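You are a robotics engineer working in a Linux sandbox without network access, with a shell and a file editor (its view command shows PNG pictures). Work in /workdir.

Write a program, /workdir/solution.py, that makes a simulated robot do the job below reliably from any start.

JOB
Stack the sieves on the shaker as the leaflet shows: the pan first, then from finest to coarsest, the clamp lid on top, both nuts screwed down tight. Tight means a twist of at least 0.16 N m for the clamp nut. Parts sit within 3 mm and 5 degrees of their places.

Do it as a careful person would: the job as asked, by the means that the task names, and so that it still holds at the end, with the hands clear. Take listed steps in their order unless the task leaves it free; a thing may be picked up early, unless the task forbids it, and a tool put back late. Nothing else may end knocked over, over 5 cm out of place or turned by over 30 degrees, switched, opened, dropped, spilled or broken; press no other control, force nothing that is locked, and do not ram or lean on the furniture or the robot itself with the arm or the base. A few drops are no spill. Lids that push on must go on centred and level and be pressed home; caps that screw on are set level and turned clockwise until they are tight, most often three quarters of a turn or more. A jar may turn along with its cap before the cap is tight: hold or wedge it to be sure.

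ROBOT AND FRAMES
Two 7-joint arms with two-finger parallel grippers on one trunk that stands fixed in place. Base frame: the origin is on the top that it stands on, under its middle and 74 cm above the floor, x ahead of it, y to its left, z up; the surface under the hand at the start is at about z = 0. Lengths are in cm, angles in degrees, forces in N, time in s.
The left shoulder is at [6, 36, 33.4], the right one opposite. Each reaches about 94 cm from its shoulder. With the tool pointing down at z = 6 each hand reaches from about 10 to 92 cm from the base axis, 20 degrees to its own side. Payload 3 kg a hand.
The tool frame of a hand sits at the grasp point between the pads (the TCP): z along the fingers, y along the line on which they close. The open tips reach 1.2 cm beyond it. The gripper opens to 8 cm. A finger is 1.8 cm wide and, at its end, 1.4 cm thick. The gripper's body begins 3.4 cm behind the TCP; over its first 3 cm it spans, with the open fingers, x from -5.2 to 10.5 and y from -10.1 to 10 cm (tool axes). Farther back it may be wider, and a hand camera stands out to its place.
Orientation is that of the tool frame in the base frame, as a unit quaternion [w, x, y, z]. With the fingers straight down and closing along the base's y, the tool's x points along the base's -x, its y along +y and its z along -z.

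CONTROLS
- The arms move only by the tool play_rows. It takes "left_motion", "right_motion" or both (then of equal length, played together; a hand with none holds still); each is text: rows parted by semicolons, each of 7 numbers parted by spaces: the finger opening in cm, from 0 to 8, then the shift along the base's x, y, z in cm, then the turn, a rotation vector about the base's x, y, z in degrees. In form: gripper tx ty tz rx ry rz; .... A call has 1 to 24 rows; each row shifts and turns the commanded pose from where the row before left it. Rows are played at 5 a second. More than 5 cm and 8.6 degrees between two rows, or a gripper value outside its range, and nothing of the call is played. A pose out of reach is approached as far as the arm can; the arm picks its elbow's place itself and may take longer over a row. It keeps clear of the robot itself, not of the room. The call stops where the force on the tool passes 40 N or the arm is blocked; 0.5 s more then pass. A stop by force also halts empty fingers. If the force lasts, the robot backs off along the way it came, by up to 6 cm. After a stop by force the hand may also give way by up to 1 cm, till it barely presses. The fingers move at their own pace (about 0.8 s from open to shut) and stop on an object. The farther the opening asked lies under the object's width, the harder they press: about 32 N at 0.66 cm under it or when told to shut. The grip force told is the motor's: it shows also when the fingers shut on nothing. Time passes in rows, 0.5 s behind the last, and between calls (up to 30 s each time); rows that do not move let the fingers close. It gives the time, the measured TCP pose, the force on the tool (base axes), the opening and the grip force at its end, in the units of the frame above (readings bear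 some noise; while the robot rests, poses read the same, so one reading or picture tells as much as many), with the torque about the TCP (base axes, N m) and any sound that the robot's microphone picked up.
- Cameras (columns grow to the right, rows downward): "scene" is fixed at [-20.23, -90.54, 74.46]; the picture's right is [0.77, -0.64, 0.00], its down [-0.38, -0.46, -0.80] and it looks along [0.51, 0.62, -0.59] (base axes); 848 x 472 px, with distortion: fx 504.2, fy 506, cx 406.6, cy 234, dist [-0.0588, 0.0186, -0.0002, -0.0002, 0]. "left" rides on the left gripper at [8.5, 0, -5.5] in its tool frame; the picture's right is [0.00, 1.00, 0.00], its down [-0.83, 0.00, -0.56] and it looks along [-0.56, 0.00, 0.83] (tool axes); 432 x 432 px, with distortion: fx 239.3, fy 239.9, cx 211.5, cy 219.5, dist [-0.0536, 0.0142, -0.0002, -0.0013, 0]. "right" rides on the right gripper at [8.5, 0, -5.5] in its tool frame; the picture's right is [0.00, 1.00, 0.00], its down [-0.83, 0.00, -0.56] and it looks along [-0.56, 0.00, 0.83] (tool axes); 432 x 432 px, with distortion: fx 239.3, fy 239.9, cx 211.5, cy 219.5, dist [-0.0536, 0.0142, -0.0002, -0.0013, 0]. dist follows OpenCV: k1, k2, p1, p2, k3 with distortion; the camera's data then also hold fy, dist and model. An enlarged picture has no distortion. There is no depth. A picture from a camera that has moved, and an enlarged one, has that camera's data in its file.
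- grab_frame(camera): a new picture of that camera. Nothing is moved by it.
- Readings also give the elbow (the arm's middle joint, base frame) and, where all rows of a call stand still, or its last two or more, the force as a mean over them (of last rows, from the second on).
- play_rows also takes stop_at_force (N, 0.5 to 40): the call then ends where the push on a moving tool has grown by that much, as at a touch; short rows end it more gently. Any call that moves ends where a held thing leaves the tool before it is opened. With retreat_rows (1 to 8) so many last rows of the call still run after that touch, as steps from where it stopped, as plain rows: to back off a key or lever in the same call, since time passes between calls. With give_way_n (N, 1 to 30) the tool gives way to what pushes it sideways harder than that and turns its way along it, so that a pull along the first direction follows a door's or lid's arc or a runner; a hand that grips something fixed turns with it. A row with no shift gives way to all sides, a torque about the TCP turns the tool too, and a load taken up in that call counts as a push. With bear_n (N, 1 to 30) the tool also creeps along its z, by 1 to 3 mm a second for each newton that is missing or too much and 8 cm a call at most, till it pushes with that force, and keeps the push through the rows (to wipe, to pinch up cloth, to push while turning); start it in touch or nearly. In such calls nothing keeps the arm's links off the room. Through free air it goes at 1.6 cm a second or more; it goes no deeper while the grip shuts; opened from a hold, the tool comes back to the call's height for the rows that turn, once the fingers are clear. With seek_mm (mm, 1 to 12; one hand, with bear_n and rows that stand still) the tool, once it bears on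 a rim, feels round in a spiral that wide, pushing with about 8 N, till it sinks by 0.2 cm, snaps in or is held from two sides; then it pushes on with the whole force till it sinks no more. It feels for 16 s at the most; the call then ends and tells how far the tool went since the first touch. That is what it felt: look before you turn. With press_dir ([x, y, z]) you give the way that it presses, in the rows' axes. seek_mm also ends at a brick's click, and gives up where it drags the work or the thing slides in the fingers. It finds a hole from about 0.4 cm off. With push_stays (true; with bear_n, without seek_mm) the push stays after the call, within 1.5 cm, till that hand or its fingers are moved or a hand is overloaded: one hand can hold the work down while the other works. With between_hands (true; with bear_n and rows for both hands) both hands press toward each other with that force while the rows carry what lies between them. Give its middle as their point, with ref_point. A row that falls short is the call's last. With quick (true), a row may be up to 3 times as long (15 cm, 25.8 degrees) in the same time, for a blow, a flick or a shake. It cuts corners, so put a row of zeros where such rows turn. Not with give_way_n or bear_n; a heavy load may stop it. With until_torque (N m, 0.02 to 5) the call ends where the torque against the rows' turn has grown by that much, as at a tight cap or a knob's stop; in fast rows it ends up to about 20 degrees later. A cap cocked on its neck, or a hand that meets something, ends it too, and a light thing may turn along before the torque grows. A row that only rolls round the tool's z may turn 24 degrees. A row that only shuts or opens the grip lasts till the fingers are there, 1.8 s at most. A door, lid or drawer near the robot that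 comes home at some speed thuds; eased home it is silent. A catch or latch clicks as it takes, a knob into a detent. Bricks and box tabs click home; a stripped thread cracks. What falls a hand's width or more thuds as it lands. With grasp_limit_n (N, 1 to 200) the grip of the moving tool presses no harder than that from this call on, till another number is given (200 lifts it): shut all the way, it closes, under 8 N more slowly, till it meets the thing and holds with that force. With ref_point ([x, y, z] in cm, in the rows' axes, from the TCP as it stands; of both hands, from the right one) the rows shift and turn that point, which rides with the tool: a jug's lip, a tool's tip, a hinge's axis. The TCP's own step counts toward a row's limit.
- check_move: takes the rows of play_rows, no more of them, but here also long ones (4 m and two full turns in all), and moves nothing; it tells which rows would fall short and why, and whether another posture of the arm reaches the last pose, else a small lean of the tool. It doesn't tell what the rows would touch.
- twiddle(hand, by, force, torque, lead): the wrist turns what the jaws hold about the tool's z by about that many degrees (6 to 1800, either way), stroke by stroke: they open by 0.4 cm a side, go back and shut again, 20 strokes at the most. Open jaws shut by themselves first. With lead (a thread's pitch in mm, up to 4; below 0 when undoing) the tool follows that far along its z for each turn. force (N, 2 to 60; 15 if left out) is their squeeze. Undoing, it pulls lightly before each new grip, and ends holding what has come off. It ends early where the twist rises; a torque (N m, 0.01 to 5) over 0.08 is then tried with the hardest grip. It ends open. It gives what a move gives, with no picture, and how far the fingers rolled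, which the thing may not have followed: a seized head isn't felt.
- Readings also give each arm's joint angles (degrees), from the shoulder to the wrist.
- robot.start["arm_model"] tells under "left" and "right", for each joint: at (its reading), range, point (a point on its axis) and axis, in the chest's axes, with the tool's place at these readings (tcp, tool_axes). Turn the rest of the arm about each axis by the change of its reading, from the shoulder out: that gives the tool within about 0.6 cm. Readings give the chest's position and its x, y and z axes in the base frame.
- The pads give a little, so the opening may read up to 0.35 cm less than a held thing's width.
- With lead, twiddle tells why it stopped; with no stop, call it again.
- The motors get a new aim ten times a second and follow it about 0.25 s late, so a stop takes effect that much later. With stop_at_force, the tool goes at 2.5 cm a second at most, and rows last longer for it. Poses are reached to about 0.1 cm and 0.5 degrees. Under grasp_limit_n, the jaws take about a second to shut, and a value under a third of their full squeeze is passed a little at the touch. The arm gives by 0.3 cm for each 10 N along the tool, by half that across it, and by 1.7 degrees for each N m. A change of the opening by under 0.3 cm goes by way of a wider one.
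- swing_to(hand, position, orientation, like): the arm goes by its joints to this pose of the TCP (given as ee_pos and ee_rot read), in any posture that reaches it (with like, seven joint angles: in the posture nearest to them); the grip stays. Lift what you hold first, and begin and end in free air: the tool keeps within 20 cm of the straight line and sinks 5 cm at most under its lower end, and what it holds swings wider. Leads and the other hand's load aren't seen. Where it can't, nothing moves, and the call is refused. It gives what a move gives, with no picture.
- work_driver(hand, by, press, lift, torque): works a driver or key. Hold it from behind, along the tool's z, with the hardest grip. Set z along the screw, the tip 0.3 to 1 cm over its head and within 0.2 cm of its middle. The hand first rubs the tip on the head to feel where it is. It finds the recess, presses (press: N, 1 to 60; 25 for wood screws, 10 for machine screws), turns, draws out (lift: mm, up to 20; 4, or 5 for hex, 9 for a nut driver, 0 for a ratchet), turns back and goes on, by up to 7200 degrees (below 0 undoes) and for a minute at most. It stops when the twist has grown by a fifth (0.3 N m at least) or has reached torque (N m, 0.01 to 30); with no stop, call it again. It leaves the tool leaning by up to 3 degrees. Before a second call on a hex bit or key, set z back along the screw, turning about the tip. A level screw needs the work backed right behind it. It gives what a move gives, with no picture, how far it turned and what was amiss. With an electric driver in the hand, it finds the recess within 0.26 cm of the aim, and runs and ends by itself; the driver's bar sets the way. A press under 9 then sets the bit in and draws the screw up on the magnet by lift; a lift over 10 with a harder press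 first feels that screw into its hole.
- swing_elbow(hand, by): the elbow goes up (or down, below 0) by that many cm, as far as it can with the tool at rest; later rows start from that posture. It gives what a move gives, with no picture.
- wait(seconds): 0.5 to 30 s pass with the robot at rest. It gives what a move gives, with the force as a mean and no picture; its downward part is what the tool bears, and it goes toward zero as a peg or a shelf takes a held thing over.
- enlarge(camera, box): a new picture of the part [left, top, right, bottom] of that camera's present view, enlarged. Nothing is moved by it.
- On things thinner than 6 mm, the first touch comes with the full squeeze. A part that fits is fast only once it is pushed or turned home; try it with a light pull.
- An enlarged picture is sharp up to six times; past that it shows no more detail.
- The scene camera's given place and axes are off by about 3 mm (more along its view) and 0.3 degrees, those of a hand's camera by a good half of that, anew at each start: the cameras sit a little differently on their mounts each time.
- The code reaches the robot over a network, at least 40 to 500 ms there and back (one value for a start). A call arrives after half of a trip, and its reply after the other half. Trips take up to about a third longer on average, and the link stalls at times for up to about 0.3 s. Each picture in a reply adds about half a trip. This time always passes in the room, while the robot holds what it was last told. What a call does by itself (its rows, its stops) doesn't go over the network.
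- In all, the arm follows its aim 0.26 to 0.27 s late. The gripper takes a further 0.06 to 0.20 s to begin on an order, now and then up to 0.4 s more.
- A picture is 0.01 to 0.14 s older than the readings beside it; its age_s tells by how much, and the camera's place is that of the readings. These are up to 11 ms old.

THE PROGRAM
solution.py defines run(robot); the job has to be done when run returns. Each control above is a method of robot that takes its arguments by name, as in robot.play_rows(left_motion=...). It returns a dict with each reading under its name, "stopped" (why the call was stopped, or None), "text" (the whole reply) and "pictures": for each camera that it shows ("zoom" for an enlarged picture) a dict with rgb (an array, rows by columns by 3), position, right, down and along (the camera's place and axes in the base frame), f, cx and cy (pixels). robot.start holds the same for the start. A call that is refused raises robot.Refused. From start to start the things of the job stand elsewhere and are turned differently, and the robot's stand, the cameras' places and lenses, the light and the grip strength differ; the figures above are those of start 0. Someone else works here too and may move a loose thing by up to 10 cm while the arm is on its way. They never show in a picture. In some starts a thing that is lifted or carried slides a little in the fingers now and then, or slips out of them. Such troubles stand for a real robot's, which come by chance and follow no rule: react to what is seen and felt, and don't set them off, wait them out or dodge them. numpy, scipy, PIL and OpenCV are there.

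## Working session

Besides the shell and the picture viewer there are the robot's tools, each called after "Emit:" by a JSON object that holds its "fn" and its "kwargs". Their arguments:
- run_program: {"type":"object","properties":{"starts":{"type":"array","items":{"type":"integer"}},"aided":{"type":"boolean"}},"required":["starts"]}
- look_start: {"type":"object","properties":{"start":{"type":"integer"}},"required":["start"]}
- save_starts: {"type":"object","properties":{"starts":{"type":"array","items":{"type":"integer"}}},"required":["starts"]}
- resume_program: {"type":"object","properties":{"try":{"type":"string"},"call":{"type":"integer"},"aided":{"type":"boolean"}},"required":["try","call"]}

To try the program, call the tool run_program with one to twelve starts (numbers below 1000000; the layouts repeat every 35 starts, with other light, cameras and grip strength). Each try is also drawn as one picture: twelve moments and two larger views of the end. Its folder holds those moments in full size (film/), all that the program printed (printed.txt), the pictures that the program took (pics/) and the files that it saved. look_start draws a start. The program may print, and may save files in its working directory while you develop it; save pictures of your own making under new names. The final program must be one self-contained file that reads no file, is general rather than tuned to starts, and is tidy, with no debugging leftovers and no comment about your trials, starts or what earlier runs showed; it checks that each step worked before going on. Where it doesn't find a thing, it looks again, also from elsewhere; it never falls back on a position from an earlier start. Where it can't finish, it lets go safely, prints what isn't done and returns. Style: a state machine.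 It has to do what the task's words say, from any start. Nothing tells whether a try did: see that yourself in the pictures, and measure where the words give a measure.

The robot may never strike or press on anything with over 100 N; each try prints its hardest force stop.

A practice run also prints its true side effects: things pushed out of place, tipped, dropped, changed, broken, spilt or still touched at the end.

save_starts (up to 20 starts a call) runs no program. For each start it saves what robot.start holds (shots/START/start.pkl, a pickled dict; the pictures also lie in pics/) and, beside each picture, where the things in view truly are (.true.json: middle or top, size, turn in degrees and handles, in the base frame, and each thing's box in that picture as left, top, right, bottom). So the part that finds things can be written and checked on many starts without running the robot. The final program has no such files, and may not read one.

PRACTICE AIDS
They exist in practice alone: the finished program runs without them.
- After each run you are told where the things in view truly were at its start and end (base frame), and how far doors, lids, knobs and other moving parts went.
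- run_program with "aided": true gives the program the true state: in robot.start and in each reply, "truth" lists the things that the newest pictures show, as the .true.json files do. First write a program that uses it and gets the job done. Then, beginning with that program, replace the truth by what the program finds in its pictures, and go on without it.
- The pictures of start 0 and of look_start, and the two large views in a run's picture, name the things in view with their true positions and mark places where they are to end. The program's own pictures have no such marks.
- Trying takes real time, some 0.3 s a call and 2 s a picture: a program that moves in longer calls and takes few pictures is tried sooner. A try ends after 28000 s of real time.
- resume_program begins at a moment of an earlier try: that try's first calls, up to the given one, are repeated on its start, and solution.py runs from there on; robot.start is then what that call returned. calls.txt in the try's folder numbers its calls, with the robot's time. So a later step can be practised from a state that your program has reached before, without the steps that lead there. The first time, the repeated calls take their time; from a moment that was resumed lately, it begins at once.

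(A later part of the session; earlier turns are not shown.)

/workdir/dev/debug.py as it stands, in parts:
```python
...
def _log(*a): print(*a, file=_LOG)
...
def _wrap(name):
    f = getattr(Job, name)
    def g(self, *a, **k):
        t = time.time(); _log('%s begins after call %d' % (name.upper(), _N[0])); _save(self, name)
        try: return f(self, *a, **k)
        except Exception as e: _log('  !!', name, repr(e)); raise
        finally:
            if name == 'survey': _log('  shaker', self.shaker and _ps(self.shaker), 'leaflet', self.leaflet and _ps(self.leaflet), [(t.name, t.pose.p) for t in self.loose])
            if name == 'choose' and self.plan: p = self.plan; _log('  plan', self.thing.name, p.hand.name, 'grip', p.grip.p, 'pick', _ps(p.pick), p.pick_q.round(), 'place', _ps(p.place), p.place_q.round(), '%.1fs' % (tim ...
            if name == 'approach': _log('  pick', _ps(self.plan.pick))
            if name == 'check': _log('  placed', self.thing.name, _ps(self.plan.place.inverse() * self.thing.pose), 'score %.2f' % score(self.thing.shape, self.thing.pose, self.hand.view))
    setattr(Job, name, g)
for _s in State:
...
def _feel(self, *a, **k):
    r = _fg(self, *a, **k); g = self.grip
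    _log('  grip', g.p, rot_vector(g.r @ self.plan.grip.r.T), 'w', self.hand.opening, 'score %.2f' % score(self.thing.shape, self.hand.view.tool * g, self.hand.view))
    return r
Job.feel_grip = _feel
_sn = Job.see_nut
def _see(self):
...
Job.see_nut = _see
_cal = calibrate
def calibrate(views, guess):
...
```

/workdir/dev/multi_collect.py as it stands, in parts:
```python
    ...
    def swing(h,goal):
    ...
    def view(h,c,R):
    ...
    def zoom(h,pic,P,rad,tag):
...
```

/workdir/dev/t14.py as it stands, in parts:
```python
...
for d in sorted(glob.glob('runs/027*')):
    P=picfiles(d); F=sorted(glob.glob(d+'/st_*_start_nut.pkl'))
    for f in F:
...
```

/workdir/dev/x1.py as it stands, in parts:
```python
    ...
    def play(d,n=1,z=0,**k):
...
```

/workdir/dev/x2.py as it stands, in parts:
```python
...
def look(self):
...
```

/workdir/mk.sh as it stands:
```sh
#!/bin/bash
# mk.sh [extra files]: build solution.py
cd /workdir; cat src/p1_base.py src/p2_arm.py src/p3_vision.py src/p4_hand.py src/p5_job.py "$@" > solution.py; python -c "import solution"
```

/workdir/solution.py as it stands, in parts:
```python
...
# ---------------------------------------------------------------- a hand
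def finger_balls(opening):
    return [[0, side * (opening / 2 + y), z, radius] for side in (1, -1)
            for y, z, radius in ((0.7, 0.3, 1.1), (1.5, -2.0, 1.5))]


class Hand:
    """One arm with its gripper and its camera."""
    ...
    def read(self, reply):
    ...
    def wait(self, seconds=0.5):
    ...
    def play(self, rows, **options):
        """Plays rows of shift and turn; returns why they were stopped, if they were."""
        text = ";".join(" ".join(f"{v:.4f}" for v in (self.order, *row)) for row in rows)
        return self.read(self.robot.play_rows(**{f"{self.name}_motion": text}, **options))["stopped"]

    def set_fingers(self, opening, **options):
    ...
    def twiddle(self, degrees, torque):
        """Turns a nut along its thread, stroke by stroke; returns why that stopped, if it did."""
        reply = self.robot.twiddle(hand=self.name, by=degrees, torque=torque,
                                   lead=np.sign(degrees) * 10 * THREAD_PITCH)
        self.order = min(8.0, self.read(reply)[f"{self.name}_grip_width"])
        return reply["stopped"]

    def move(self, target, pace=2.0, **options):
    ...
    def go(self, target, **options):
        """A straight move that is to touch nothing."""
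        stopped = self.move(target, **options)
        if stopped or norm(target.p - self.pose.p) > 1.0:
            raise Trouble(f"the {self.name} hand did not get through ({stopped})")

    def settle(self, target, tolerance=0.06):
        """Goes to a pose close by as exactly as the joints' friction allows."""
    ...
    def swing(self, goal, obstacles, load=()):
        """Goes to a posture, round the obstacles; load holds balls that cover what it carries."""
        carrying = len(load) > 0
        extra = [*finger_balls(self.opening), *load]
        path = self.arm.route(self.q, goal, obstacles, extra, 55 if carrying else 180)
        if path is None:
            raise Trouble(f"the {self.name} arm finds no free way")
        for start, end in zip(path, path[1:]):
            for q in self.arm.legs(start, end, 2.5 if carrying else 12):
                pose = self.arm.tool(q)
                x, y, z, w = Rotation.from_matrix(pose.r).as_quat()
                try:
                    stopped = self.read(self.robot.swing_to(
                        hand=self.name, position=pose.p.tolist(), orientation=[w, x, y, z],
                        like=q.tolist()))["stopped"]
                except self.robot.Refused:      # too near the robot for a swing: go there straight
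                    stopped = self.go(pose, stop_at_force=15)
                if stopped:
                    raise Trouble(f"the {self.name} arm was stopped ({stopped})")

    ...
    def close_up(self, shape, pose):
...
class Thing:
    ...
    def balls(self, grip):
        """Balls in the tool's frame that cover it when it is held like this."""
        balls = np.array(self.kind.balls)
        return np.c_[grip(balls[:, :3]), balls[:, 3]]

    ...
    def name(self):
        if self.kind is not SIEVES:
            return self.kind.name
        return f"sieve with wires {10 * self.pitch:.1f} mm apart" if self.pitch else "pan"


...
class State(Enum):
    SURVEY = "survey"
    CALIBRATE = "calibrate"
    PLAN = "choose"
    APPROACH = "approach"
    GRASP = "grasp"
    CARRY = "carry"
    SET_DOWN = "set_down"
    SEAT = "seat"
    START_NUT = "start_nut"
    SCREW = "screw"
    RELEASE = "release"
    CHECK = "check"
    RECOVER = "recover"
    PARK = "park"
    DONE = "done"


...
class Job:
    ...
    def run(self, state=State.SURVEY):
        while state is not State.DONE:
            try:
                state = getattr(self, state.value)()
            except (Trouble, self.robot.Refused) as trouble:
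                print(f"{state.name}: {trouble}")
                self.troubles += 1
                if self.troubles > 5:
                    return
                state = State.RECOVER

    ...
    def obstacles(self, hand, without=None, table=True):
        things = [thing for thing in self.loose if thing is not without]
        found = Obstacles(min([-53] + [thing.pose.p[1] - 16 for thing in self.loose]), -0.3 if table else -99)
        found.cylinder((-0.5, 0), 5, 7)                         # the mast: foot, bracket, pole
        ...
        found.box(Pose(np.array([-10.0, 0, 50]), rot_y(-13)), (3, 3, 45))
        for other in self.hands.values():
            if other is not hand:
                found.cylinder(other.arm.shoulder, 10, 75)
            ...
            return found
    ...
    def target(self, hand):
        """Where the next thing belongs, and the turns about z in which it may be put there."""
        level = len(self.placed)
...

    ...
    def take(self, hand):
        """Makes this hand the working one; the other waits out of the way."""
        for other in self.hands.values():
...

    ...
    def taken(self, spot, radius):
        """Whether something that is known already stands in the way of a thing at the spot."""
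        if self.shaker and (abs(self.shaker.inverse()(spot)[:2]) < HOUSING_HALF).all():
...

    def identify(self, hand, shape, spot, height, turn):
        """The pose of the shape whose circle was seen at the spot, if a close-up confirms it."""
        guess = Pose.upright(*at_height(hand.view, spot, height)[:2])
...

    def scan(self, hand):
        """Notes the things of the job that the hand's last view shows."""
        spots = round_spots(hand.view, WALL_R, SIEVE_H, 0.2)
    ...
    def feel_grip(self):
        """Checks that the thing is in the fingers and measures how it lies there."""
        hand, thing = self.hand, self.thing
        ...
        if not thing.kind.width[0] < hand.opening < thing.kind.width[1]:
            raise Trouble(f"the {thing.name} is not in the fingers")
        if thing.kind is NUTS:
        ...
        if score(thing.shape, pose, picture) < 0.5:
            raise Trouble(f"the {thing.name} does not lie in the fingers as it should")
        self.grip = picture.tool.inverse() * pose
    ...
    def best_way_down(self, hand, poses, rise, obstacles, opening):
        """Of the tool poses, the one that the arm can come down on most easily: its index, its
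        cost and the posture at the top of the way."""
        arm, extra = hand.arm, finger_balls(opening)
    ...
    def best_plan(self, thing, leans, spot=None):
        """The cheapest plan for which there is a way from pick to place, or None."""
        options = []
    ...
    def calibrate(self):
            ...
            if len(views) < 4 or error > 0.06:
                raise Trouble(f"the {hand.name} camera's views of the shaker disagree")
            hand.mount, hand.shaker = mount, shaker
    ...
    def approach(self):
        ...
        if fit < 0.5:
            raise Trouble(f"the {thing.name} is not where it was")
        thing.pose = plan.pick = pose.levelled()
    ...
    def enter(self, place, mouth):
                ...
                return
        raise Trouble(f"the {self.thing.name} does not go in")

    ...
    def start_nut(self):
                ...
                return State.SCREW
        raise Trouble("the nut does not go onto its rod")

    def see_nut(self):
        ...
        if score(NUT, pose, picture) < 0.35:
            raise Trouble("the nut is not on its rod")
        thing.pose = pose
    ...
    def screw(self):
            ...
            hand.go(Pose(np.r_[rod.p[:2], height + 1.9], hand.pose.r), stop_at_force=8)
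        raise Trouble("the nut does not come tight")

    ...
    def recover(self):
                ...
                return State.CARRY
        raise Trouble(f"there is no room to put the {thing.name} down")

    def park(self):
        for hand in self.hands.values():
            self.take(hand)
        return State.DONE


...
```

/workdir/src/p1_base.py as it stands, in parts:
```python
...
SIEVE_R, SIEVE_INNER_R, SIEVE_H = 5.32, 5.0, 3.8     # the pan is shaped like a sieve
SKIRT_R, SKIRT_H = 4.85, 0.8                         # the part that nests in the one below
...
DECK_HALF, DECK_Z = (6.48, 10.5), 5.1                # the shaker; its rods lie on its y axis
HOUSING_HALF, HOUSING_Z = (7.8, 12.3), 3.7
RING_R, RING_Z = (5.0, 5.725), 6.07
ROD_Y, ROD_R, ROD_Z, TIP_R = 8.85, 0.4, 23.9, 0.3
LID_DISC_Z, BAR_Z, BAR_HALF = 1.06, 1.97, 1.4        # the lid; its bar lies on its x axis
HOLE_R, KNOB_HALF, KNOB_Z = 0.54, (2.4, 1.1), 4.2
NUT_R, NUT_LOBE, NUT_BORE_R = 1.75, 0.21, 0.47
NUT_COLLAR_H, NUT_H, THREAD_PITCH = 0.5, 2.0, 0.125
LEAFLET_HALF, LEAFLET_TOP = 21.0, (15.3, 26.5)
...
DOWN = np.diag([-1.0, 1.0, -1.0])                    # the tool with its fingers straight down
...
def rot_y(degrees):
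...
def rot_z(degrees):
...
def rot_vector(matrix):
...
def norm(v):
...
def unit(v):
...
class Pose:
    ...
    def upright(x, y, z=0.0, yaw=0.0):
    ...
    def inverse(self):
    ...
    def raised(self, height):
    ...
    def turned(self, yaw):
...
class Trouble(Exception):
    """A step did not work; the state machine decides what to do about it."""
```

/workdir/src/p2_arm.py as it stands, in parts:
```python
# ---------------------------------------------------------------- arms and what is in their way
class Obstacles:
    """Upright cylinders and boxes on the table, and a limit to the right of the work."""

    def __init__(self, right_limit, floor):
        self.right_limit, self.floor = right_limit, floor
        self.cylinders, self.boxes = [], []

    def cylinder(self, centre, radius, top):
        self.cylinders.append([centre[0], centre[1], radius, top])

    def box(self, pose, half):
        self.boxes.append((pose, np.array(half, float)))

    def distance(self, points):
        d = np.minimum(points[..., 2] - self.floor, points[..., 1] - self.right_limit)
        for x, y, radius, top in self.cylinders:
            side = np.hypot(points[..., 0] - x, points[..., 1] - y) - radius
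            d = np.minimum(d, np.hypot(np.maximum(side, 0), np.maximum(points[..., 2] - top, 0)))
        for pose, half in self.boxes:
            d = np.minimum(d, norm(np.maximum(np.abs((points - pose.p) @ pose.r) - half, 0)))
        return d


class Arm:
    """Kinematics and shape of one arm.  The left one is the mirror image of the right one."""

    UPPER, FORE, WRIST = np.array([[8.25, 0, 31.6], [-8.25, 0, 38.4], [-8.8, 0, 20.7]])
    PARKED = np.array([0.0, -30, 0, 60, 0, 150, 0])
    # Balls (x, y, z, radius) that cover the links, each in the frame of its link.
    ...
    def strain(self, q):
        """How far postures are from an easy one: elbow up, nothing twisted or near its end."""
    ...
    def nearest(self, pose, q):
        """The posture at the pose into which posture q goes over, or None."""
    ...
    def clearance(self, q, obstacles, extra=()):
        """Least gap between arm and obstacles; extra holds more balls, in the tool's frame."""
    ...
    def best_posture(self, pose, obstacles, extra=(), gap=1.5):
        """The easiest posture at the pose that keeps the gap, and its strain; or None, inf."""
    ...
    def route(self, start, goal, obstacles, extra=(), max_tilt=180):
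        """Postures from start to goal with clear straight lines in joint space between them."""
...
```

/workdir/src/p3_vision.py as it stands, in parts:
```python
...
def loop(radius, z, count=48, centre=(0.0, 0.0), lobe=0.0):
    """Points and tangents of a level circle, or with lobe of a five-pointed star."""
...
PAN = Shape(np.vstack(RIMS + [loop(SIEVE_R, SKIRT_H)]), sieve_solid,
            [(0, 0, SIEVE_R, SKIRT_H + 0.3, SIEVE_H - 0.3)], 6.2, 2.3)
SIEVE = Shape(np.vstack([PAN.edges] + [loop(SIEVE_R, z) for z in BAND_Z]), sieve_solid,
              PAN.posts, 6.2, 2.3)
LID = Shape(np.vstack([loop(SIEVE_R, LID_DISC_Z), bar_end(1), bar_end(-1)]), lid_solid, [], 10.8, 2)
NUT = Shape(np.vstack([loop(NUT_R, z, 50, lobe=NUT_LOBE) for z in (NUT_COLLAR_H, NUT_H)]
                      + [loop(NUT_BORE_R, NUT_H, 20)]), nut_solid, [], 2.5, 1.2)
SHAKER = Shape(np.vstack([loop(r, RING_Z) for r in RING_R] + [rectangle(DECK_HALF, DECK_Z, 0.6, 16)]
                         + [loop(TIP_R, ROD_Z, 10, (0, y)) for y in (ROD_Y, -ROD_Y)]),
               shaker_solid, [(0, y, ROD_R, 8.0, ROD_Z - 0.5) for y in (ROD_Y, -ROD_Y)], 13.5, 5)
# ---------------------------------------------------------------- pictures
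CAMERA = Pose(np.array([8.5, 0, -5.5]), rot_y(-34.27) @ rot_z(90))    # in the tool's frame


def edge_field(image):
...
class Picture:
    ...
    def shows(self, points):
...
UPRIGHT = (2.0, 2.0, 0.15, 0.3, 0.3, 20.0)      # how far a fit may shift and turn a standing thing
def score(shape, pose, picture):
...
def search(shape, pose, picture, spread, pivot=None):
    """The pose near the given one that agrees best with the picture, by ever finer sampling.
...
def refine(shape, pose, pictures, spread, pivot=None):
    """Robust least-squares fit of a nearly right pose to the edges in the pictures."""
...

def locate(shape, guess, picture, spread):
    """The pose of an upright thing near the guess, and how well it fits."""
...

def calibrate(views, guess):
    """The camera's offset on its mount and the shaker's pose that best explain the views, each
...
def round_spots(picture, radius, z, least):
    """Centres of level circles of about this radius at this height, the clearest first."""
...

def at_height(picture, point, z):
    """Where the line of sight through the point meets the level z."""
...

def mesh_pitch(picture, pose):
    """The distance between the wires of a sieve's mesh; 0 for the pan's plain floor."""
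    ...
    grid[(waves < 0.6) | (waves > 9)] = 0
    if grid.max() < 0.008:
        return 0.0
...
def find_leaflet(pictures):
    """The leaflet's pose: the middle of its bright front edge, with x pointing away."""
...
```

```bash
cd /workdir && python - <<'EOF'
s=open('src/p3_vision.py').read()
a=s.index("def locate(shape"); b=s.index("def calibrate(")
s=s[:a]+'''def fit(shape, guess, picture, spread, prior, pivot=None):
    """The best pose near the guess and its score; the guess itself competes with the search."""
    poses = [refine(shape, pose, [picture], prior, pivot)
             for pose in (guess, search(shape, guess, picture, spread, pivot))]
    scores = [score(shape, pose, picture) for pose in poses]
    return poses[np.argmax(scores)], max(scores)


def at_height(picture, point, z):
    """Where the line of sight through the point meets the level z."""
    ray = point - picture.camera.p
    return picture.camera.p + ray * (z - picture.camera.p[2]) / ray[2]


def locate(shape, guess, picture, reach, turn):
    """The pose of a thing that stands on the table near the guess, and its score."""
    pose, quality = fit(shape, guess, picture, (reach, reach, 0, 0, 0, turn), UPRIGHT)
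    x, y, _ = at_height(picture, pose([0, 0, shape.middle]), shape.middle)
    return Pose.upright(x, y, 0, pose.yaw), quality


'''+s[b:]
a=s.rindex("def at_height(picture"); b=s.index("def mesh_pitch(")
s=s[:a]+s[b:]
s=s.replace("if grid.max() < 0.008:","if grid.max() < 0.005:")
open('src/p3_vision.py','w').write(s)

s=open('src/p2_arm.py').read()
a=s.index("class Obstacles:"); b=s.index("class Arm:")
s=s[:a]+'''class Obstacles:
    """Upright cylinders and boxes on the table, and a limit to the right of the work."""

    def __init__(self, right_limit):
        self.right_limit = right_limit
        self.cylinders, self.boxes = [], []

    def cylinder(self, centre, radius, top):
        self.cylinders.append([centre[0], centre[1], radius, top])

    def box(self, pose, half):
        self.boxes.append((pose, np.array(half, float)))

    def room(self, points):
        """How far the points are from all but the table."""
        d = points[..., 1] - self.right_limit
        for x, y, radius, top in self.cylinders:
            side = np.hypot(points[..., 0] - x, points[..., 1] - y) - radius
            d = np.minimum(d, np.hypot(np.maximum(side, 0), np.maximum(points[..., 2] - top, 0)))
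        for pose, half in self.boxes:
            d = np.minimum(d, norm(np.maximum(np.abs((points - pose.p) @ pose.r) - half, 0)))
        return d

    def distance(self, points):
        return np.minimum(self.room(points), points[..., 2] + 0.3)


'''+s[b:]
open('src/p2_arm.py','w').write(s)

s=open('src/p4_hand.py').read()
s=s.replace('''        return self.read(self.robot.play_rows(**{f"{self.name}_motion": text}, **options))["stopped"]''','''        return self.read(self.robot.play_rows(**{f"{self.name}_motion": text}, **options))["stopped"]''')
s=s.replace('''raise Trouble(f"the {self.name} hand did not get through ({stopped})")''','''reason = stopped.split(": ", 1)[-1].split(";")[0] if stopped else "it fell short"
            raise Trouble(f"the {self.name} hand did not get through: {reason}")''')
s=s.replace("lead=np.sign(degrees) * 10 * THREAD_PITCH)","lead=10 * THREAD_PITCH * (1 if degrees > 0 else -1))")
s=s.replace("        self.order = min(8.0, self.read(reply)[f\"{self.name}_grip_width\"])\n","        self.read(reply)\n        self.order = float(np.clip(self.opening, NUTS.opening, 8))\n")
open('src/p4_hand.py','w').write(s)
EOF
cat > src/p5_job.py <<'EOF'


# ---------------------------------------------------------------- how each kind of thing is handled
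@dataclass(eq=False)
class Kind:
    name: str
    shape: Shape
    count: int              # how many of them the job needs
    circle: tuple           # radius and height of the circle by which it is spotted
    period: float           # the turn after which it looks the same; 0 if it is round
    grips: list             # its possible poses in the frame of an upright tool
    leans: tuple            # how the tool may lean, about its closing line, to put it in its place
    opening: float          # of the fingers, before and after the grip
    width: tuple            # the range of openings at which the fingers hold it
    balls: list             # (x, y, z, radius): they cover it


WALL_R = 5.12               # where flat pads on either side of a sieve's wall have their middle
RIM_BALLS = [[x, y, z, 2.3] for x, y, z, *_ in loop(3.6, 1.9, 10)]
SIEVES = Kind("sieve", PAN, 5, (WALL_R, SIEVE_H), 0,
              [Pose(np.array([0, y, 2.9]), DOWN) for y in (WALL_R, -WALL_R)], (0, 22),
              3.0, (0.12, 0.9), RIM_BALLS)
LIDS = Kind("lid", LID, 1, (WALL_R, LID_DISC_Z), 180, [Pose(3.5 * Z, DOWN)], (0, 22),
            5.0, (1.6, 2.5), RIM_BALLS + [[x, 0, 1.5, 1.6] for x in (-9, -7, 7, 9)])
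NUT_GRIP_Z = 1.9
NUTS = Kind("nut", NUT, 2, (NUT_R, NUT_H), 72,
            [Pose(NUT_GRIP_Z * Z, rot_z(yaw) @ DOWN) for yaw in (0, 180)], (0,),
            5.5, (3.0, 4.1), [[0, 0, 1, 2.2]])
KINDS = [SIEVES, LIDS, NUTS]


@dataclass(eq=False)
class Thing:
    kind: Kind
    pose: Pose
    pitch: float = 0.0      # of a sieve's mesh; 0 for the pan

    @property
    def shape(self):
        return SIEVE if self.pitch else self.kind.shape

    @property
    def name(self):
        if self.kind is not SIEVES:
            return self.kind.name
        return f"sieve with wires {10 * self.pitch:.1f} mm apart" if self.pitch else "pan"

    def balls(self, grip):
        """Balls in the tool's frame that cover it when it is held like this."""
        balls = np.array(self.kind.balls)
        return np.c_[grip(balls[:, :3]), balls[:, 3]]


@dataclass
class Plan:
    hand: Hand
    grip: Pose              # the thing in the tool's frame
    pick: Pose              # the thing on the table, turned to suit the grip
    place: Pose             # the thing in its place
    pick_q: np.ndarray      # the arm's postures above both
    place_q: np.ndarray
    final: bool             # False if the place is only a better spot on the table


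class State(Enum):
    """Each state is carried out by the method of Job that its value names."""
    SURVEY = "survey"
    CALIBRATE = "calibrate"
    INSPECT = "inspect"
    CHOOSE = "choose"
    APPROACH = "approach"
    GRASP = "grasp"
    CARRY = "carry"
    SET_DOWN = "set_down"
    SEAT = "seat"
    START_NUT = "start_nut"
    REACH_NUT = "reach_nut"
    SCREW = "screw"
    RELEASE = "release"
    CHECK = "check"
    RECOVER = "recover"
    REVIEW = "review"
    ABANDON = "abandon"
    PARK = "park"
    DONE = "done"


STEPS = ["the pan", "the finest sieve", "the second sieve", "the third sieve", "the coarsest sieve",
         "the lid", "the first nut", "the second nut"]
PATIENCE = 8                # troubles in a row after which the job is given up
EASY = 3.6                  # a plan that costs less is taken without looking for a better one
HOVER, LOW_HOVER = 9.0, 3.5     # how far above its grip the hand looks at a thing
OVER_RODS = ROD_Z + 3.0     # the height of a carried thing's underside above the shaker
STACK_STEP = SIEVE_H - SKIRT_H
PAN_Z = RING_Z - SKIRT_H
NUT_HOME_Z = PAN_Z + SIEVES.count * STACK_STEP + BAR_Z
TIGHT = 0.3                 # N m: well over the 0.16 that counts as tight
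PROBES = np.vstack([np.zeros((2, 2)), loop(0.1, 0, 5)[:, :2], loop(0.2, 0, 8)[:, :2]])
SURVEY_VIEWS = [("left", 43, 12), ("left", 43, 42), ("right", 43, -12), ("right", 43, -40)]
CALIBRATION_VIEWS = [(-45, 10), (0, 34), (45, 0), (90, 34), (135, 10), (90, -15), (45, 45)]


# ---------------------------------------------------------------- the job
class Job:
    def __init__(self, robot):
        self.robot = robot
        self.hands = {name: Hand(robot, name) for name in ("left", "right")}
        self.shaker = self.leaflet = None
        self.right_limit = -53.0
        self.loose, self.placed = [], []
        self.thing = self.plan = self.hand = None
        self.grip = None                # the held thing in the tool's frame
        self.first_nut = None           # with its plan; it is tried again after the second
        self.troubles = 0

    def run(self, state=State.SURVEY):
        while state is not State.DONE:
            try:
                state = getattr(self, state.value)()
            except (Trouble, self.robot.Refused) as trouble:
                print(f"{state.name}: {trouble}")
                self.troubles += 1
                if self.troubles <= PATIENCE + 2:
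                    state = State.RECOVER
                else:
                    state = State.ABANDON if self.troubles == PATIENCE + 3 else State.DONE
        rest = STEPS[len(self.placed):]
        print("Not done: " + ", ".join(rest) if rest else "The stack is built and clamped.")

    # ------------------------------------------------------------ what is where
    def obstacles(self, hand, without=None):
        found = Obstacles(self.right_limit)
        found.cylinder((-0.5, 0), 5, 7)                         # the mast: foot, bracket and pole
        found.box(Pose.upright(-2, 0), (9.7, 2.7, 9))
        found.box(Pose(np.array([-10.0, 0, 50]), rot_y(-13)), (3, 3, 45))
        for other in self.hands.values():
            if other is not hand:
                found.cylinder(other.arm.shoulder, 10, 75)
                found.box(Pose(other.arm.shoulder, np.eye(3)), (8, 15, 9))
        if self.shaker is None or self.leaflet is None:
            found.box(Pose.upright(55, 0), (35, 50, LEAFLET_TOP[1]))
            return found
        shaker = hand.shaker or self.shaker
        found.box(shaker, (*HOUSING_HALF, HOUSING_Z))
        found.box(shaker, (*DECK_HALF, DECK_Z))
        found.cylinder(shaker.p, RING_R[1], RING_Z + STACK_STEP * min(SIEVES.count, len(self.placed)))
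        for y in (ROD_Y, -ROD_Y):
            found.cylinder(shaker([0, y, 0]), ROD_R, ROD_Z)
        if len(self.placed) > SIEVES.count:
            found.box(shaker.raised(ROD_Z - 1), (2, ROD_Y + 2, 1.6))
        back, height = LEAFLET_TOP
        face = Pose(np.array([back, 0, height]) / 2, rot_y(np.degrees(np.arctan2(back, height))))
        found.box(self.leaflet * face, (0.5, LEAFLET_HALF + 1, norm(face.p)))
        found.box(self.leaflet * Pose.upright(back + 2, 0), (2, LEAFLET_HALF + 1, height))
        for thing in self.loose:
            if thing is without:
                continue
            if thing.kind is NUTS:
                found.cylinder(thing.pose.p, NUT_R + NUT_LOBE, NUT_H)
            elif thing.kind is SIEVES:
                found.cylinder(thing.pose.p, SIEVE_R, SIEVE_H)
            else:
                found.cylinder(thing.pose.p, SIEVE_R, LID_DISC_Z)
                found.box(thing.pose, (ROD_Y + BAR_HALF, BAR_HALF, BAR_Z))
                found.box(thing.pose, (*KNOB_HALF, KNOB_Z))
        return found

    def missing(self, kind):
        return kind.count - sum(thing.kind is kind for thing in self.loose + self.placed)

    def all_found(self):
        return self.shaker and self.leaflet and not any(map(self.missing, KINDS))

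    def target(self, hand):
        """Where the next thing belongs, and the turns about z in which it may be put there."""
        level = len(self.placed)
        if level <= SIEVES.count:
            pose = hand.shaker * Pose.upright(0, 0, PAN_Z + STACK_STEP * level)
            return pose, np.arange(0, 360, 10) if level < SIEVES.count else (90, -90)
        side = 1 if level == SIEVES.count + 1 else -1
        return hand.shaker * Pose.upright(0, side * ROD_Y, ROD_Z), np.arange(0, 360, 20)

    def near_shaker(self, point):
        return self.shaker is not None and norm((point - self.shaker.p)[:2]) < 14 and point[2] > DECK_Z

    # ------------------------------------------------------------ looking
    def take(self, hand):
        """Makes this hand the working one; the other waits out of the way."""
        for other in self.hands.values():
            if other is not hand and norm(other.q - Arm.PARKED) > 20:
                self.hand = other
                other.swing(Arm.PARKED, self.obstacles(other))
        self.hand = hand

    def viewpoint(self, hand, position, turn):
        """The posture that puts the camera at the position, and its cost; or None, inf."""
        pose = Pose(position - turn @ CAMERA.p, turn)
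        return hand.arm.best_posture(pose, self.obstacles(hand), finger_balls(8), gap=3)

    def view_from(self, hand, q):
        self.take(hand)
        if hand.order < 8:
            hand.set_fingers(8)
        hand.swing(q, self.obstacles(hand))
        return hand.look()

    def views_of(self, point, distance, count, pitches=(22, 45)):
        """Looks at a point from so many sides in turn; yields the hand that is looking."""
        options, used = [], []
        for hand, yaw, pitch in itertools.product(self.hands.values(), range(0, 360, 40), pitches):
            turn = rot_z(yaw + 17 * self.troubles) @ rot_y(pitch) @ DOWN
            position = point - distance * turn @ SIGHT
            if self.obstacles(hand).room(np.linspace(position, point, 30)[:-8]).min() > 0:
                q, cost = self.viewpoint(hand, position, turn)
                if q is not None:
                    options.append((cost + 1.0 * (hand is not self.hand), hand, q, position))
        for _, hand, q, position in sorted(options, key=lambda option: option[0]):
            if len(used) < count and all(norm(position - old) > distance / 4 for old in used):
                used.append(position)
                self.view_from(hand, q)
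                yield hand

    def taken(self, spot, radius):
        """Whether something that is known already stands in the way of a thing at the spot."""
        if self.shaker and (abs(self.shaker.inverse()(spot)[:2]) < HOUSING_HALF).all():
            return True
        return any(norm((thing.pose.p - spot)[:2]) < radius + thing.kind.circle[0] - 1.5
                   for thing in self.loose)

    def identify(self, hand, shape, spot, height, period):
        """The pose of the shape whose circle was seen at the spot, if a close-up confirms it."""
        guess = Pose.upright(*at_height(hand.view, spot, height)[:2])
        guess = search(shape, guess, hand.view, (0.6, 0.6, 0, 0, 0, period / 2))
        outline = guess(loop(shape.size * 0.8, shape.middle)[:, :3])
        if score(shape, guess, hand.view) < 0.5 or hand.view.shows(outline).mean() < 0.8:
            return None
        pose, quality = locate(shape, guess, hand.close_up(shape, guess), 0.4, period / 30)
        return pose if quality > 0.66 else None

    def scan(self, hand):
        """Notes the things of the job that the hand's last view shows."""
        spots = round_spots(hand.view, WALL_R, SIEVE_H, 0.2)
        for spot in spots:
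            self.shaker = self.shaker or self.identify(hand, SHAKER, spot, RING_Z, 180)
        for kind in KINDS:
            radius, height = kind.circle
            for spot in round_spots(hand.view, radius, height, 0.15) if kind is NUTS else spots:
                if self.missing(kind) and not self.taken(spot, radius):
                    pose = self.identify(hand, kind.shape, spot, height, kind.period)
                    if pose and not self.taken(pose.p, radius):
                        self.loose.append(Thing(kind, pose))
                        self.right_limit = min(self.right_limit, pose.p[1] - 16)

    def aim(self):
        """Looks at the thing that the hand is above, and corrects the plan's pick."""
        thing, plan, hand = self.thing, self.plan, self.hand
        picture = hand.look()
        if thing.kind is NUTS:
            picture = hand.zoom(plan.pick([0, 0, 1]), 3.5)
        pose, quality = locate(thing.shape, plan.pick, picture, 0.9, 4 if thing.kind.period else 0)
        if quality < 0.5:
            raise Trouble(f"the {thing.name} is not where it was")
        thing.pose = plan.pick = pose
        return pose * plan.grip.inverse()

    def holding(self):
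        return self.grip is not None and self.thing.kind.width[0] < self.hand.opening < self.thing.kind.width[1]

    def feel_grip(self):
        """Checks that the thing is in the fingers and measures how it lies there."""
        hand, thing = self.hand, self.thing
        picture = hand.look()
        if not self.holding():
            raise Trouble(f"the {thing.name} is not in the fingers")
        pose, quality = fit(thing.shape, picture.tool * self.grip, picture, (0.5, 0.1, 0.8, 0, 6, 0),
                            (0.3, 0.1, 0.5, 1, 5, 1), picture.tool)
        grip = picture.tool.inverse() * pose
        if quality > 0.45 and thing.kind is not NUTS:       # a nut is too small to tell its depth
            self.grip = grip
        off = self.plan.grip * grip.inverse()
        if self.plan.final and (quality < 0.45 or norm(off.p) > 1.1 or norm(rot_vector(off.r)[:2]) > 7):
            raise Trouble(f"the {thing.name} does not lie in the fingers as it should")

    def see_nut(self, picture, rod, height):
        """The pose of a nut at about this height on the rod, or None."""
        pose, quality = fit(NUT, Pose.upright(*rod.p[:2], height), picture,
                            (0.08, 0.08, 0.8, 0, 0, 36), (0.05, 0.05, 0.5, 0.5, 0.5, 10))
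        return pose if quality > 0.45 else None

    def see_seated(self, picture, place):
        """Whether the picture shows the present sieve or lid level and home in its place."""
        pose, quality = fit(self.thing.shape, place, picture, (0.25, 0.25, 0, 0, 0, 0), (0.2, 0.2, 0.1, 1, 1, 1))
        return quality > 0.5 and pose.tilt < 2.5 and norm(pose.p - place.p) < 0.35

    # ------------------------------------------------------------ planning
    def best_way_down(self, hand, poses, rise, obstacles, opening):
        """Of the tool poses, the one that the arm can come down on most easily: its index, its
        cost and the posture at the top of the way."""
        arm, extra = hand.arm, finger_balls(opening)
        heights = np.linspace(0, rise, 2 + int(rise / 6))[1:]
        best = None, np.inf, None
        for index, pose in enumerate(poses):
            q, cost = arm.best_posture(pose, obstacles, extra, gap=0.5)
            for height in heights:
                if cost < best[1]:
                    q = arm.nearest(pose.raised(height), q)
                    room = -1 if q is None else arm.clearance(q, obstacles, extra)
                    cost += np.inf if room < 0.5 else (arm.strain(q) + 0.4 * max(0, 4 - room)) / len(heights)
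            if cost < best[1]:
                best = index, cost, q
        return best

    def best_place(self, hand, grip, spot):
        """The present thing's pose in its place, or else at the spot, with the cost and posture."""
        target, turns = (spot, np.arange(0, 360, 20)) if spot else self.target(hand)
        places = [target.turned(yaw) for yaw in turns]
        index, cost, q = self.best_way_down(
            hand, [pose * grip.inverse() for pose in places], HOVER if spot else OVER_RODS - target.p[2],
            self.obstacles(hand, without=self.thing), self.thing.kind.opening)
        return None if index is None else places[index], cost, q

    def plans(self, lean, spot):
        """Ways, with their costs, to take the present thing to its place, or else to the spot."""
        thing, kind = self.thing, self.thing.kind
        picks = [thing.pose.turned(yaw) for yaw in np.arange(0, 360, kind.period or 15)]
        for hand, grip in itertools.product(self.hands.values(), kind.grips):
            grip = Pose(np.zeros(3), rot_y(-lean)) * grip
            index, cost, pick_q = self.best_way_down(
                hand, [pose * grip.inverse() for pose in picks], HOVER,
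                self.obstacles(hand, without=thing), kind.opening)
            place, place_cost, place_q = (None,) * 3 if index is None else self.best_place(hand, grip, spot)
            if place:
                yield (cost + place_cost + 0.3 * (hand is not self.hand) + abs(lean) / 30,
                       Plan(hand, grip, picks[index], place, pick_q, place_q, spot is None))

    def best_plan(self, leans, spot=None):
        """The cheapest plan for which there is a way from pick to place, or None."""
        options = []
        for lean in leans:
            options = sorted([*options, *self.plans(lean, spot)], key=lambda option: option[0])
            while options and (options[0][0] < EASY or lean == leans[-1]):
                _, plan = options.pop(0)
                extra = [*finger_balls(0), *self.thing.balls(plan.grip)]
                obstacles = self.obstacles(plan.hand, without=self.thing)
                if plan.hand.arm.route(plan.pick_q, plan.place_q, obstacles, extra, CARRY_TILT) is not None:
                    return plan
        return None

    def free_spots(self, point):
        """Roomy spots on the table for the present thing, the nearest to the point first."""
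        spots = np.array(list(itertools.product(range(20, 52, 4), range(-40, 44, 4), [0.0])))
        room = np.min([self.obstacles(hand, without=self.thing).room(spots + z * Z)
                       for hand in self.hands.values() for z in (1, 10, 20)], 0)
        spots = spots[room > self.thing.shape.size + 4]
        return [Pose.upright(*spot) for spot in spots[np.argsort(norm(spots - point))]]

    # ------------------------------------------------------------ moving what is held
    def enter(self, place, mouth):
        """Lowers the held thing past the height above its place at which a fit begins.  Where it
        comes down on an edge, it is lifted and tried a little to the side."""
        hand = self.hand
        for aside in PROBES:
            aim = place * Pose.upright(*aside)
            hand.settle(aim.raised(mouth + 0.3) * self.grip.inverse())
            hand.move(aim.raised(mouth - 0.55) * self.grip.inverse(), pace=0.2, stop_at_force=5)
            self.feel_grip()
            pose = hand.pose * self.grip
            if pose.p[2] + SKIRT_R * np.radians(pose.tilt) < place.p[2] + mouth - 0.25:
                return
        raise Trouble(f"the {self.thing.name} does not go in")

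    def let_go(self, rise):
        hand = self.hand
        hand.set_fingers(max(hand.order, self.thing.kind.opening))
        self.grip = None
        hand.go(hand.pose.raised(3), stop_at_force=6)
        hand.go(hand.pose.raised(max(0, rise - 3)))

    def done_with_thing(self):
        if self.thing not in self.placed:
            self.loose = [thing for thing in self.loose if thing is not self.thing]
            self.placed.append(self.thing)
        self.troubles = 0
        return State.CHOOSE

    # ------------------------------------------------------------ the states
    def survey(self):
        """Finds the shaker, the leaflet and all loose things; first from high up, then closer."""
        last = self.thing.pose.p if self.thing else np.array([30.0, 0, 0])
        self.loose, self.thing, views = [], None, []
        for name, x, y in SURVEY_VIEWS:
            hand, shift = self.hands[name], 4 * np.sin(2.0 * self.troubles)
            q, _ = self.viewpoint(hand, np.array([x + shift, y + shift, 55]), rot_y(30) @ DOWN)
            if q is not None:
                views.append(self.view_from(hand, q))
                self.scan(hand)
        self.leaflet = self.leaflet or find_leaflet(views)
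        if self.shaker is None or self.leaflet is None:
            raise Trouble("the shaker or the leaflet was not found")
        tiles = np.array(list(itertools.product((12, 34, 56), range(-55, 60, 22), [0.0])))
        for tile in tiles[np.argsort(norm(tiles - last))]:
            for hand in [] if self.all_found() else self.views_of(tile, 38, 1):
                self.scan(hand)
        if not self.all_found():
            raise Trouble("not found: " + ", ".join(kind.name for kind in KINDS if self.missing(kind)))
        return State.CALIBRATE

    def calibrate(self):
        """Measures each camera's place on its hand, and where that hand finds the shaker."""
        for hand in sorted(self.hands.values(), key=lambda hand: hand is not self.hand):
            if hand.shaker:
                continue
            views = []
            for yaw, pitch in CALIBRATION_VIEWS:
                turn = rot_z(hand.arm.side * yaw + 10 * self.troubles) @ rot_y(pitch) @ DOWN
                q, _ = self.viewpoint(hand, self.shaker([0, 0, 8]) - 41 * turn @ SIGHT, turn)
                if q is None or len(views) == 5:
                    continue
                self.view_from(hand, q)
                whole = hand.close_up(SHAKER, self.shaker)
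                pose = search(SHAKER, self.shaker, whole, (0.8, 0.8, 0.6, 0, 0, 1))
                tips = [hand.zoom(tip, 2.5) for tip in pose([[0, y, ROD_Z - 1] for y in (ROD_Y, -ROD_Y)])
                        if hand.view.shows(tip)]
                pose = refine(SHAKER, pose, [whole, *tips], (2, 2, 2, 0.3, 0.3, 5))
                if score(SHAKER, pose, whole) > 0.6:
                    views.append((whole.given, whole.camera.inverse() * pose))
            mount, shaker, error = calibrate(views, self.shaker)
            if len(views) < 4 or error > 0.06:
                raise Trouble(f"the {hand.name} camera's views of the shaker disagree")
            hand.mount, hand.shaker = mount, shaker
        return State.INSPECT

    def inspect(self):
        """Measures the mesh of each loose sieve from close by."""
        sieves = [thing for thing in self.loose if thing.kind is SIEVES]
        for thing in sorted(sieves, key=lambda thing: thing.pose.p[1] * self.hand.arm.side):
            for hand in self.views_of(thing.pose.p, 30, 3):
                pose, quality = locate(PAN, thing.pose, hand.view, 0.9, 0)
                if quality > 0.55:
                    thing.pose, thing.pitch = pose, mesh_pitch(hand.zoom(pose.p + Z, 3.2), pose)
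                    break
            else:
                raise Trouble("a sieve is not where it was")
        pitches = np.array([thing.pitch for thing in self.placed if thing.kind is SIEVES]
                           + sorted(thing.pitch for thing in sieves))
        if pitches[0] > 0 or (pitches[1:] <= 1.4 * pitches[:-1]).any():
            raise Trouble("the meshes could not be told apart")
        return State.CHOOSE

    def choose(self):
        """Picks the next thing and plans its way; if need be, by way of a better spot."""
        if self.troubles > PATIENCE:
            return State.PARK
        if not self.loose:
            if not self.first_nut:
                return State.PARK
            (self.thing, self.plan), self.first_nut = self.first_nut, None
            return State.REACH_NUT
        self.thing = min(self.loose, key=lambda thing: (KINDS.index(thing.kind), thing.pitch))
        self.plan = self.best_plan(self.thing.kind.leans)
        for spot in [] if self.plan else self.free_spots(self.thing.pose.p)[::3]:
            self.plan = self.best_plan((0, 22, -20, 35), spot)
            if self.plan:
                break
        if not self.plan:
            raise Trouble(f"neither arm can take the {self.thing.name} to its place")
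        return State.APPROACH

    def approach(self):
        hand = self.plan.hand
        self.take(hand)
        hand.swing(self.plan.pick_q, self.obstacles(hand))
        tool = self.aim()
        hand.order = self.thing.kind.opening
        hand.go(tool.raised(LOW_HOVER), stop_at_force=8)
        return State.GRASP

    def grasp(self):
        hand, tool = self.hand, self.aim()
        hand.settle(tool.raised(LOW_HOVER), 0.2)
        hand.go(tool, pace=0.3, stop_at_force=5)
        hand.settle(tool, 0.08)
        hand.set_fingers(0)
        self.grip = hand.pose.inverse() * self.plan.pick
        self.feel_grip()
        hand.go(tool.raised(HOVER), pace=1.0)
        self.feel_grip()
        return State.CARRY

    def carry(self):
        hand = self.hand
        hand.swing(self.plan.place_q, self.obstacles(hand, without=self.thing), self.thing.balls(self.grip))
        self.feel_grip()
        if not self.plan.final:
            return State.SET_DOWN
        return State.START_NUT if self.thing.kind is NUTS else State.SEAT

    def set_down(self):
        hand, place = self.hand, self.plan.place
        hand.go(place.raised(2.0) * self.grip.inverse(), stop_at_force=6)
        hand.move(place.raised(-0.3) * self.grip.inverse(), pace=0.2, stop_at_force=4)
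        self.thing.pose = place
        self.let_go(HOVER)
        return State.CHOOSE

    def seat(self):
        """Nests a sieve in the one below, or slides the lid over the rods and into the top one."""
        hand, place = self.hand, self.plan.place
        mouths = [SKIRT_H] if self.thing.kind is SIEVES else [ROD_Z - LID_DISC_Z - place.p[2], SKIRT_H]
        hand.go(place.raised(OVER_RODS - place.p[2]) * self.grip.inverse())
        hand.go(place.raised(mouths[0] + 1.5) * self.grip.inverse(), stop_at_force=8)
        self.feel_grip()
        for mouth in mouths:
            self.enter(place, mouth)
        hand.settle(place.raised(0.25) * self.grip.inverse())       # draws the stack onto the axis
        hand.move(place.raised(-0.1) * self.grip.inverse(), pace=0.15, stop_at_force=4)
        return State.RELEASE

    def start_nut(self):
        """Feels the nut onto the tip of its rod."""
        hand, place = self.hand, self.plan.place
        hand.go(place.raised(1.5) * self.grip.inverse(), stop_at_force=6)
        self.feel_grip()
        for width in (3, 5):
            hand.settle(place.raised(0.5) * self.grip.inverse())
            hand.play(np.zeros((6, 6)), bear_n=4, seek_mm=width)
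            self.thing.pose = hand.pose * self.grip
            if self.thing.pose.p[2] < ROD_Z - 0.35:
                self.grip = None
                return State.SCREW
        raise Trouble("the nut does not go onto its rod")

    def reach_nut(self):
        """Brings the open fingers round a nut that is on its rod."""
        hand, rod = self.plan.hand, self.plan.place
        self.view_from(hand, self.plan.place_q)
        pose = self.see_nut(hand.view, rod, NUT_HOME_Z + 0.5)
        if not pose:
            raise Trouble("the nut is not on its rod")
        self.thing.pose, hand.order = pose, NUTS.opening
        tool = Pose(np.r_[rod.p[:2], pose.p[2] + NUT_GRIP_Z], (rod * self.plan.grip.inverse()).r)
        hand.settle(tool.raised(LOW_HOVER), 0.2)
        hand.go(tool, pace=0.3, stop_at_force=5)
        hand.settle(tool, 0.08)
        return State.SCREW

    def screw(self):
        """Turns the nut until it is down on the lid and the twist has risen to TIGHT."""
        hand, rod = self.hand, self.plan.place
        for _ in range(7):
            stopped = hand.twiddle(1800, TIGHT)
            pose = self.see_nut(hand.look(), rod, hand.pose.p[2] - NUT_GRIP_Z)
            if not pose:
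                raise Trouble("the nut is not on its rod")
            self.thing.pose = pose
            if stopped and "torque asked" in stopped and pose.p[2] < NUT_HOME_Z + 0.35:
                return State.RELEASE
            hand.go(Pose(np.r_[rod.p[:2], pose.p[2] + NUT_GRIP_Z], hand.pose.r), stop_at_force=8)
            if stopped and pose.p[2] > ROD_Z - 1.0:       # jammed at the start of the thread
                hand.twiddle(-180, TIGHT)
        raise Trouble("the nut does not come tight")

    def release(self):
        self.let_go(OVER_RODS + 4 - self.hand.pose.p[2])
        return State.CHECK

    def check(self):
        """Looks whether the thing stayed home when the hand let go."""
        hand, thing, place = self.hand, self.thing, self.plan.place
        hand.set_fingers(8)
        picture = hand.look()
        if thing.kind is NUTS:
            pose = self.see_nut(picture, place, NUT_HOME_Z)
            home = pose and pose.p[2] < NUT_HOME_Z + 0.35
            if home and len(self.placed) == SIEVES.count + 1:
                self.first_nut = thing, self.plan
        else:
            home = self.see_seated(picture, place)
        if not home:
            raise Trouble(f"the {thing.name} is not seen in its place")
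        return self.done_with_thing()

    def recover(self):
        """Gets the hand clear; then it puts down what it holds, or looks where the thing is."""
        hand, thing = self.hand, self.thing
        if hand is None:
            return State.SURVEY if self.troubles <= PATIENCE else State.PARK
        hand.wait()
        if not self.holding():
            self.grip = None
            if hand.order < 3:
                hand.set_fingers(thing.kind.opening)
        at_shaker = self.near_shaker(hand.pose.p)
        rise = (OVER_RODS + 4 if at_shaker else HOVER + 4) - hand.pose.p[2]
        if rise > 0:
            hand.move(hand.pose.raised(rise), pace=1.0, stop_at_force=15)
        if self.holding():
            for spot in self.free_spots(hand.pose.p * [1, 1, 0])[self.troubles - 1::2]:
                place, _, q = self.best_place(hand, self.grip, spot)
                if place:
                    self.plan = Plan(hand, self.grip, thing.pose, place, hand.q, q, False)
                    return State.CARRY
            raise Trouble(f"there is no room to put the {thing.name} down")
        if self.troubles > PATIENCE:
            return State.PARK
        return State.REVIEW if at_shaker and thing and self.plan and self.plan.final else State.SURVEY

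    def review(self):
        """Looks from other sides whether the thing is in its place after all."""
        thing = self.thing
        for hand in self.views_of(self.plan.place.p + 2 * Z, 30, 3, pitches=(0, 60)):
            place = hand.shaker * self.plan.hand.shaker.inverse() * self.plan.place
            if thing.kind is NUTS:
                if self.see_nut(hand.zoom(place.p, 3.5), place, NUT_HOME_Z + 0.5):
                    return State.REACH_NUT
            elif self.see_seated(hand.close_up(thing.shape, place), place):
                return self.done_with_thing()
        return State.SURVEY

    def abandon(self):
        """The last resort: what is held goes straight down until it rests, and is let go."""
        if self.holding():
            self.hand.move(self.hand.pose.raised(-self.hand.pose.p[2]), stop_at_force=4)
            self.let_go(HOVER)
        return State.PARK

    def park(self):
        for hand in self.hands.values():
            self.take(hand)
        self.take(None)
        return State.DONE


def run(robot):
    Job(robot).run()
EOF
python - <<'EOF'
s=open('/workdir/src/p5_job.py').read()
s=s.replace("""        for hand in self.hands.values():
            self.take(hand)
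        self.take(None)
""","""        self.take(None)
""")
s=s.replace('''        for other in self.hands.values():
            if other is not hand and norm(other.q - Arm.PARKED) > 20:''','''        for other in sorted(self.hands.values(), key=lambda other: other is not self.hand):
            if other is not hand and norm(other.q - Arm.PARKED) > 20:''')
open('/workdir/src/p5_job.py','w').write(s)
s=open('/workdir/src/p3_vision.py').read()
s=s.replace("# in the tool's frame\n","# in the tool's frame\nSIGHT = CAMERA.r @ unit(np.array([0, -0.15, 1]))    # a line of sight well clear of the fingers\n")
open('/workdir/src/p3_vision.py','w').write(s)
s=open('/workdir/src/p4_hand.py').read()
s=s.replace("55 if carrying else 180","CARRY_TILT if carrying else 180").replace("def finger_balls(opening):","CARRY_TILT = 55             # how far the tool may lean while it carries something\n\n\ndef finger_balls(opening):")
open('/workdir/src/p4_hand.py','w').write(s)
s=open('/workdir/dev/debug.py').read()
a=s.index("            if name == 'check'"); b=s.index("    setattr(Job, name, g)")
s=s[:a]+"            if name == 'inspect': _log('  pitches', [round(t.pitch, 3) for t in self.loose if t.kind is SIEVES])\n"+s[b:]
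s=s.replace("if name == 'approach':","if name in ('approach', 'grasp'):")
a=s.index("_sn = Job.see_nut"); b=s.index("_cal = calibrate")
s=s[:a]+'''_fit = fit
def fit(shape, guess, picture, spread, prior, pivot=None):
    import sys
    r = _fit(shape, guess, picture, spread, prior, pivot); f = sys._getframe(1); who = f.f_code.co_name
    if who == 'locate': who = f.f_back.f_code.co_name
    _log('  fit', who, 'NLPSH'[[NUT, LID, PAN, SIEVE, SHAKER].index(shape)] if 0 else [k for k in ('NUT', 'LID', 'PAN', 'SIEVE', 'SHAKER') if globals()[k] is shape][0], r[0].p, 'moved', r[0].p - guess.p, 'tilt %.1f' % r[0].tilt, 'q %.2f' % r[1]); return r
'''.replace("'NLPSH'[[NUT, LID, PAN, SIEVE, SHAKER].index(shape)] if 0 else ","")+s[b:]
s=s.replace(", 'score %.2f' % score(self.thing.shape, self.hand.view.tool * g, self.hand.view))",", 'score 0')")
open('/workdir/dev/debug.py','w').write(s)
EOF
./mk.sh dev/debug.py && rm -f log.txt; (python dev/plan.py $(seq 0 17) > /tmp/a.txt & python dev/plan.py $(seq 18 34) > /tmp/b.txt; wait); cat /tmp/a.txt /tmp/b.txt | paste - - | expand -t 50
```

```text
0 l r r FAIL(18,-54) l FAIL(46,-61) r35>(44,-40)* 1 l l* l r l l22 r r
2 l l* r r22 r* l* r* r22>(48,-12)                3 l l* r r22 l l r r
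4 r l* r l* l l r l                               5 l r r l r l
6 r r22 l22 l22 l22* r* r20>(48,-20)              7 l l22 r r r22 l r r
8 FAIL(50,-59) r r22 r FAIL(15,-56) l FAIL(39,-56) r                                                9 l l22 l r l l r r
10 r r r l* l l r* l                              11 l l* r r22 l l l r22>(44,-12)
12 l* r r22 r* l l r                              13 l l* r l* l l r r
14 l l l l l l20>(48,-4) r                        15 r l* r l* l l l r
16 r l* l r l22 l22* l r                          17 l l22 r r22 r22 l r r
18 r r r22 r22 l22 r r                            19 r l22 l r r l r r
20 l r r l l l35>(48,24) r                        21 l l* l l22 l r r*
22 l l r r l l r                                  23 r l22 l22 l l22 r r
24 l l* r r l l r l                               25 l22 l* r r l22 l r20>(48,-28) r35>(24,-20)*
26 l l* r r l22 l r35>(28,-40) r*                 27 l l22 r r r* r22 r20>(32,-40)* r
28 l l* l l* r22* l r* r22>(40,-12)               29 r l* l l* l l r l
30 l l* r r r* l r20>(48,-12) r                   31 r r l22* l l r20>(36,-4) r
32 r l l l* l l r r                               33 r l l l22 l22 l r r
34 l l r r r22 l r* FAIL(41,-51)                  
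```

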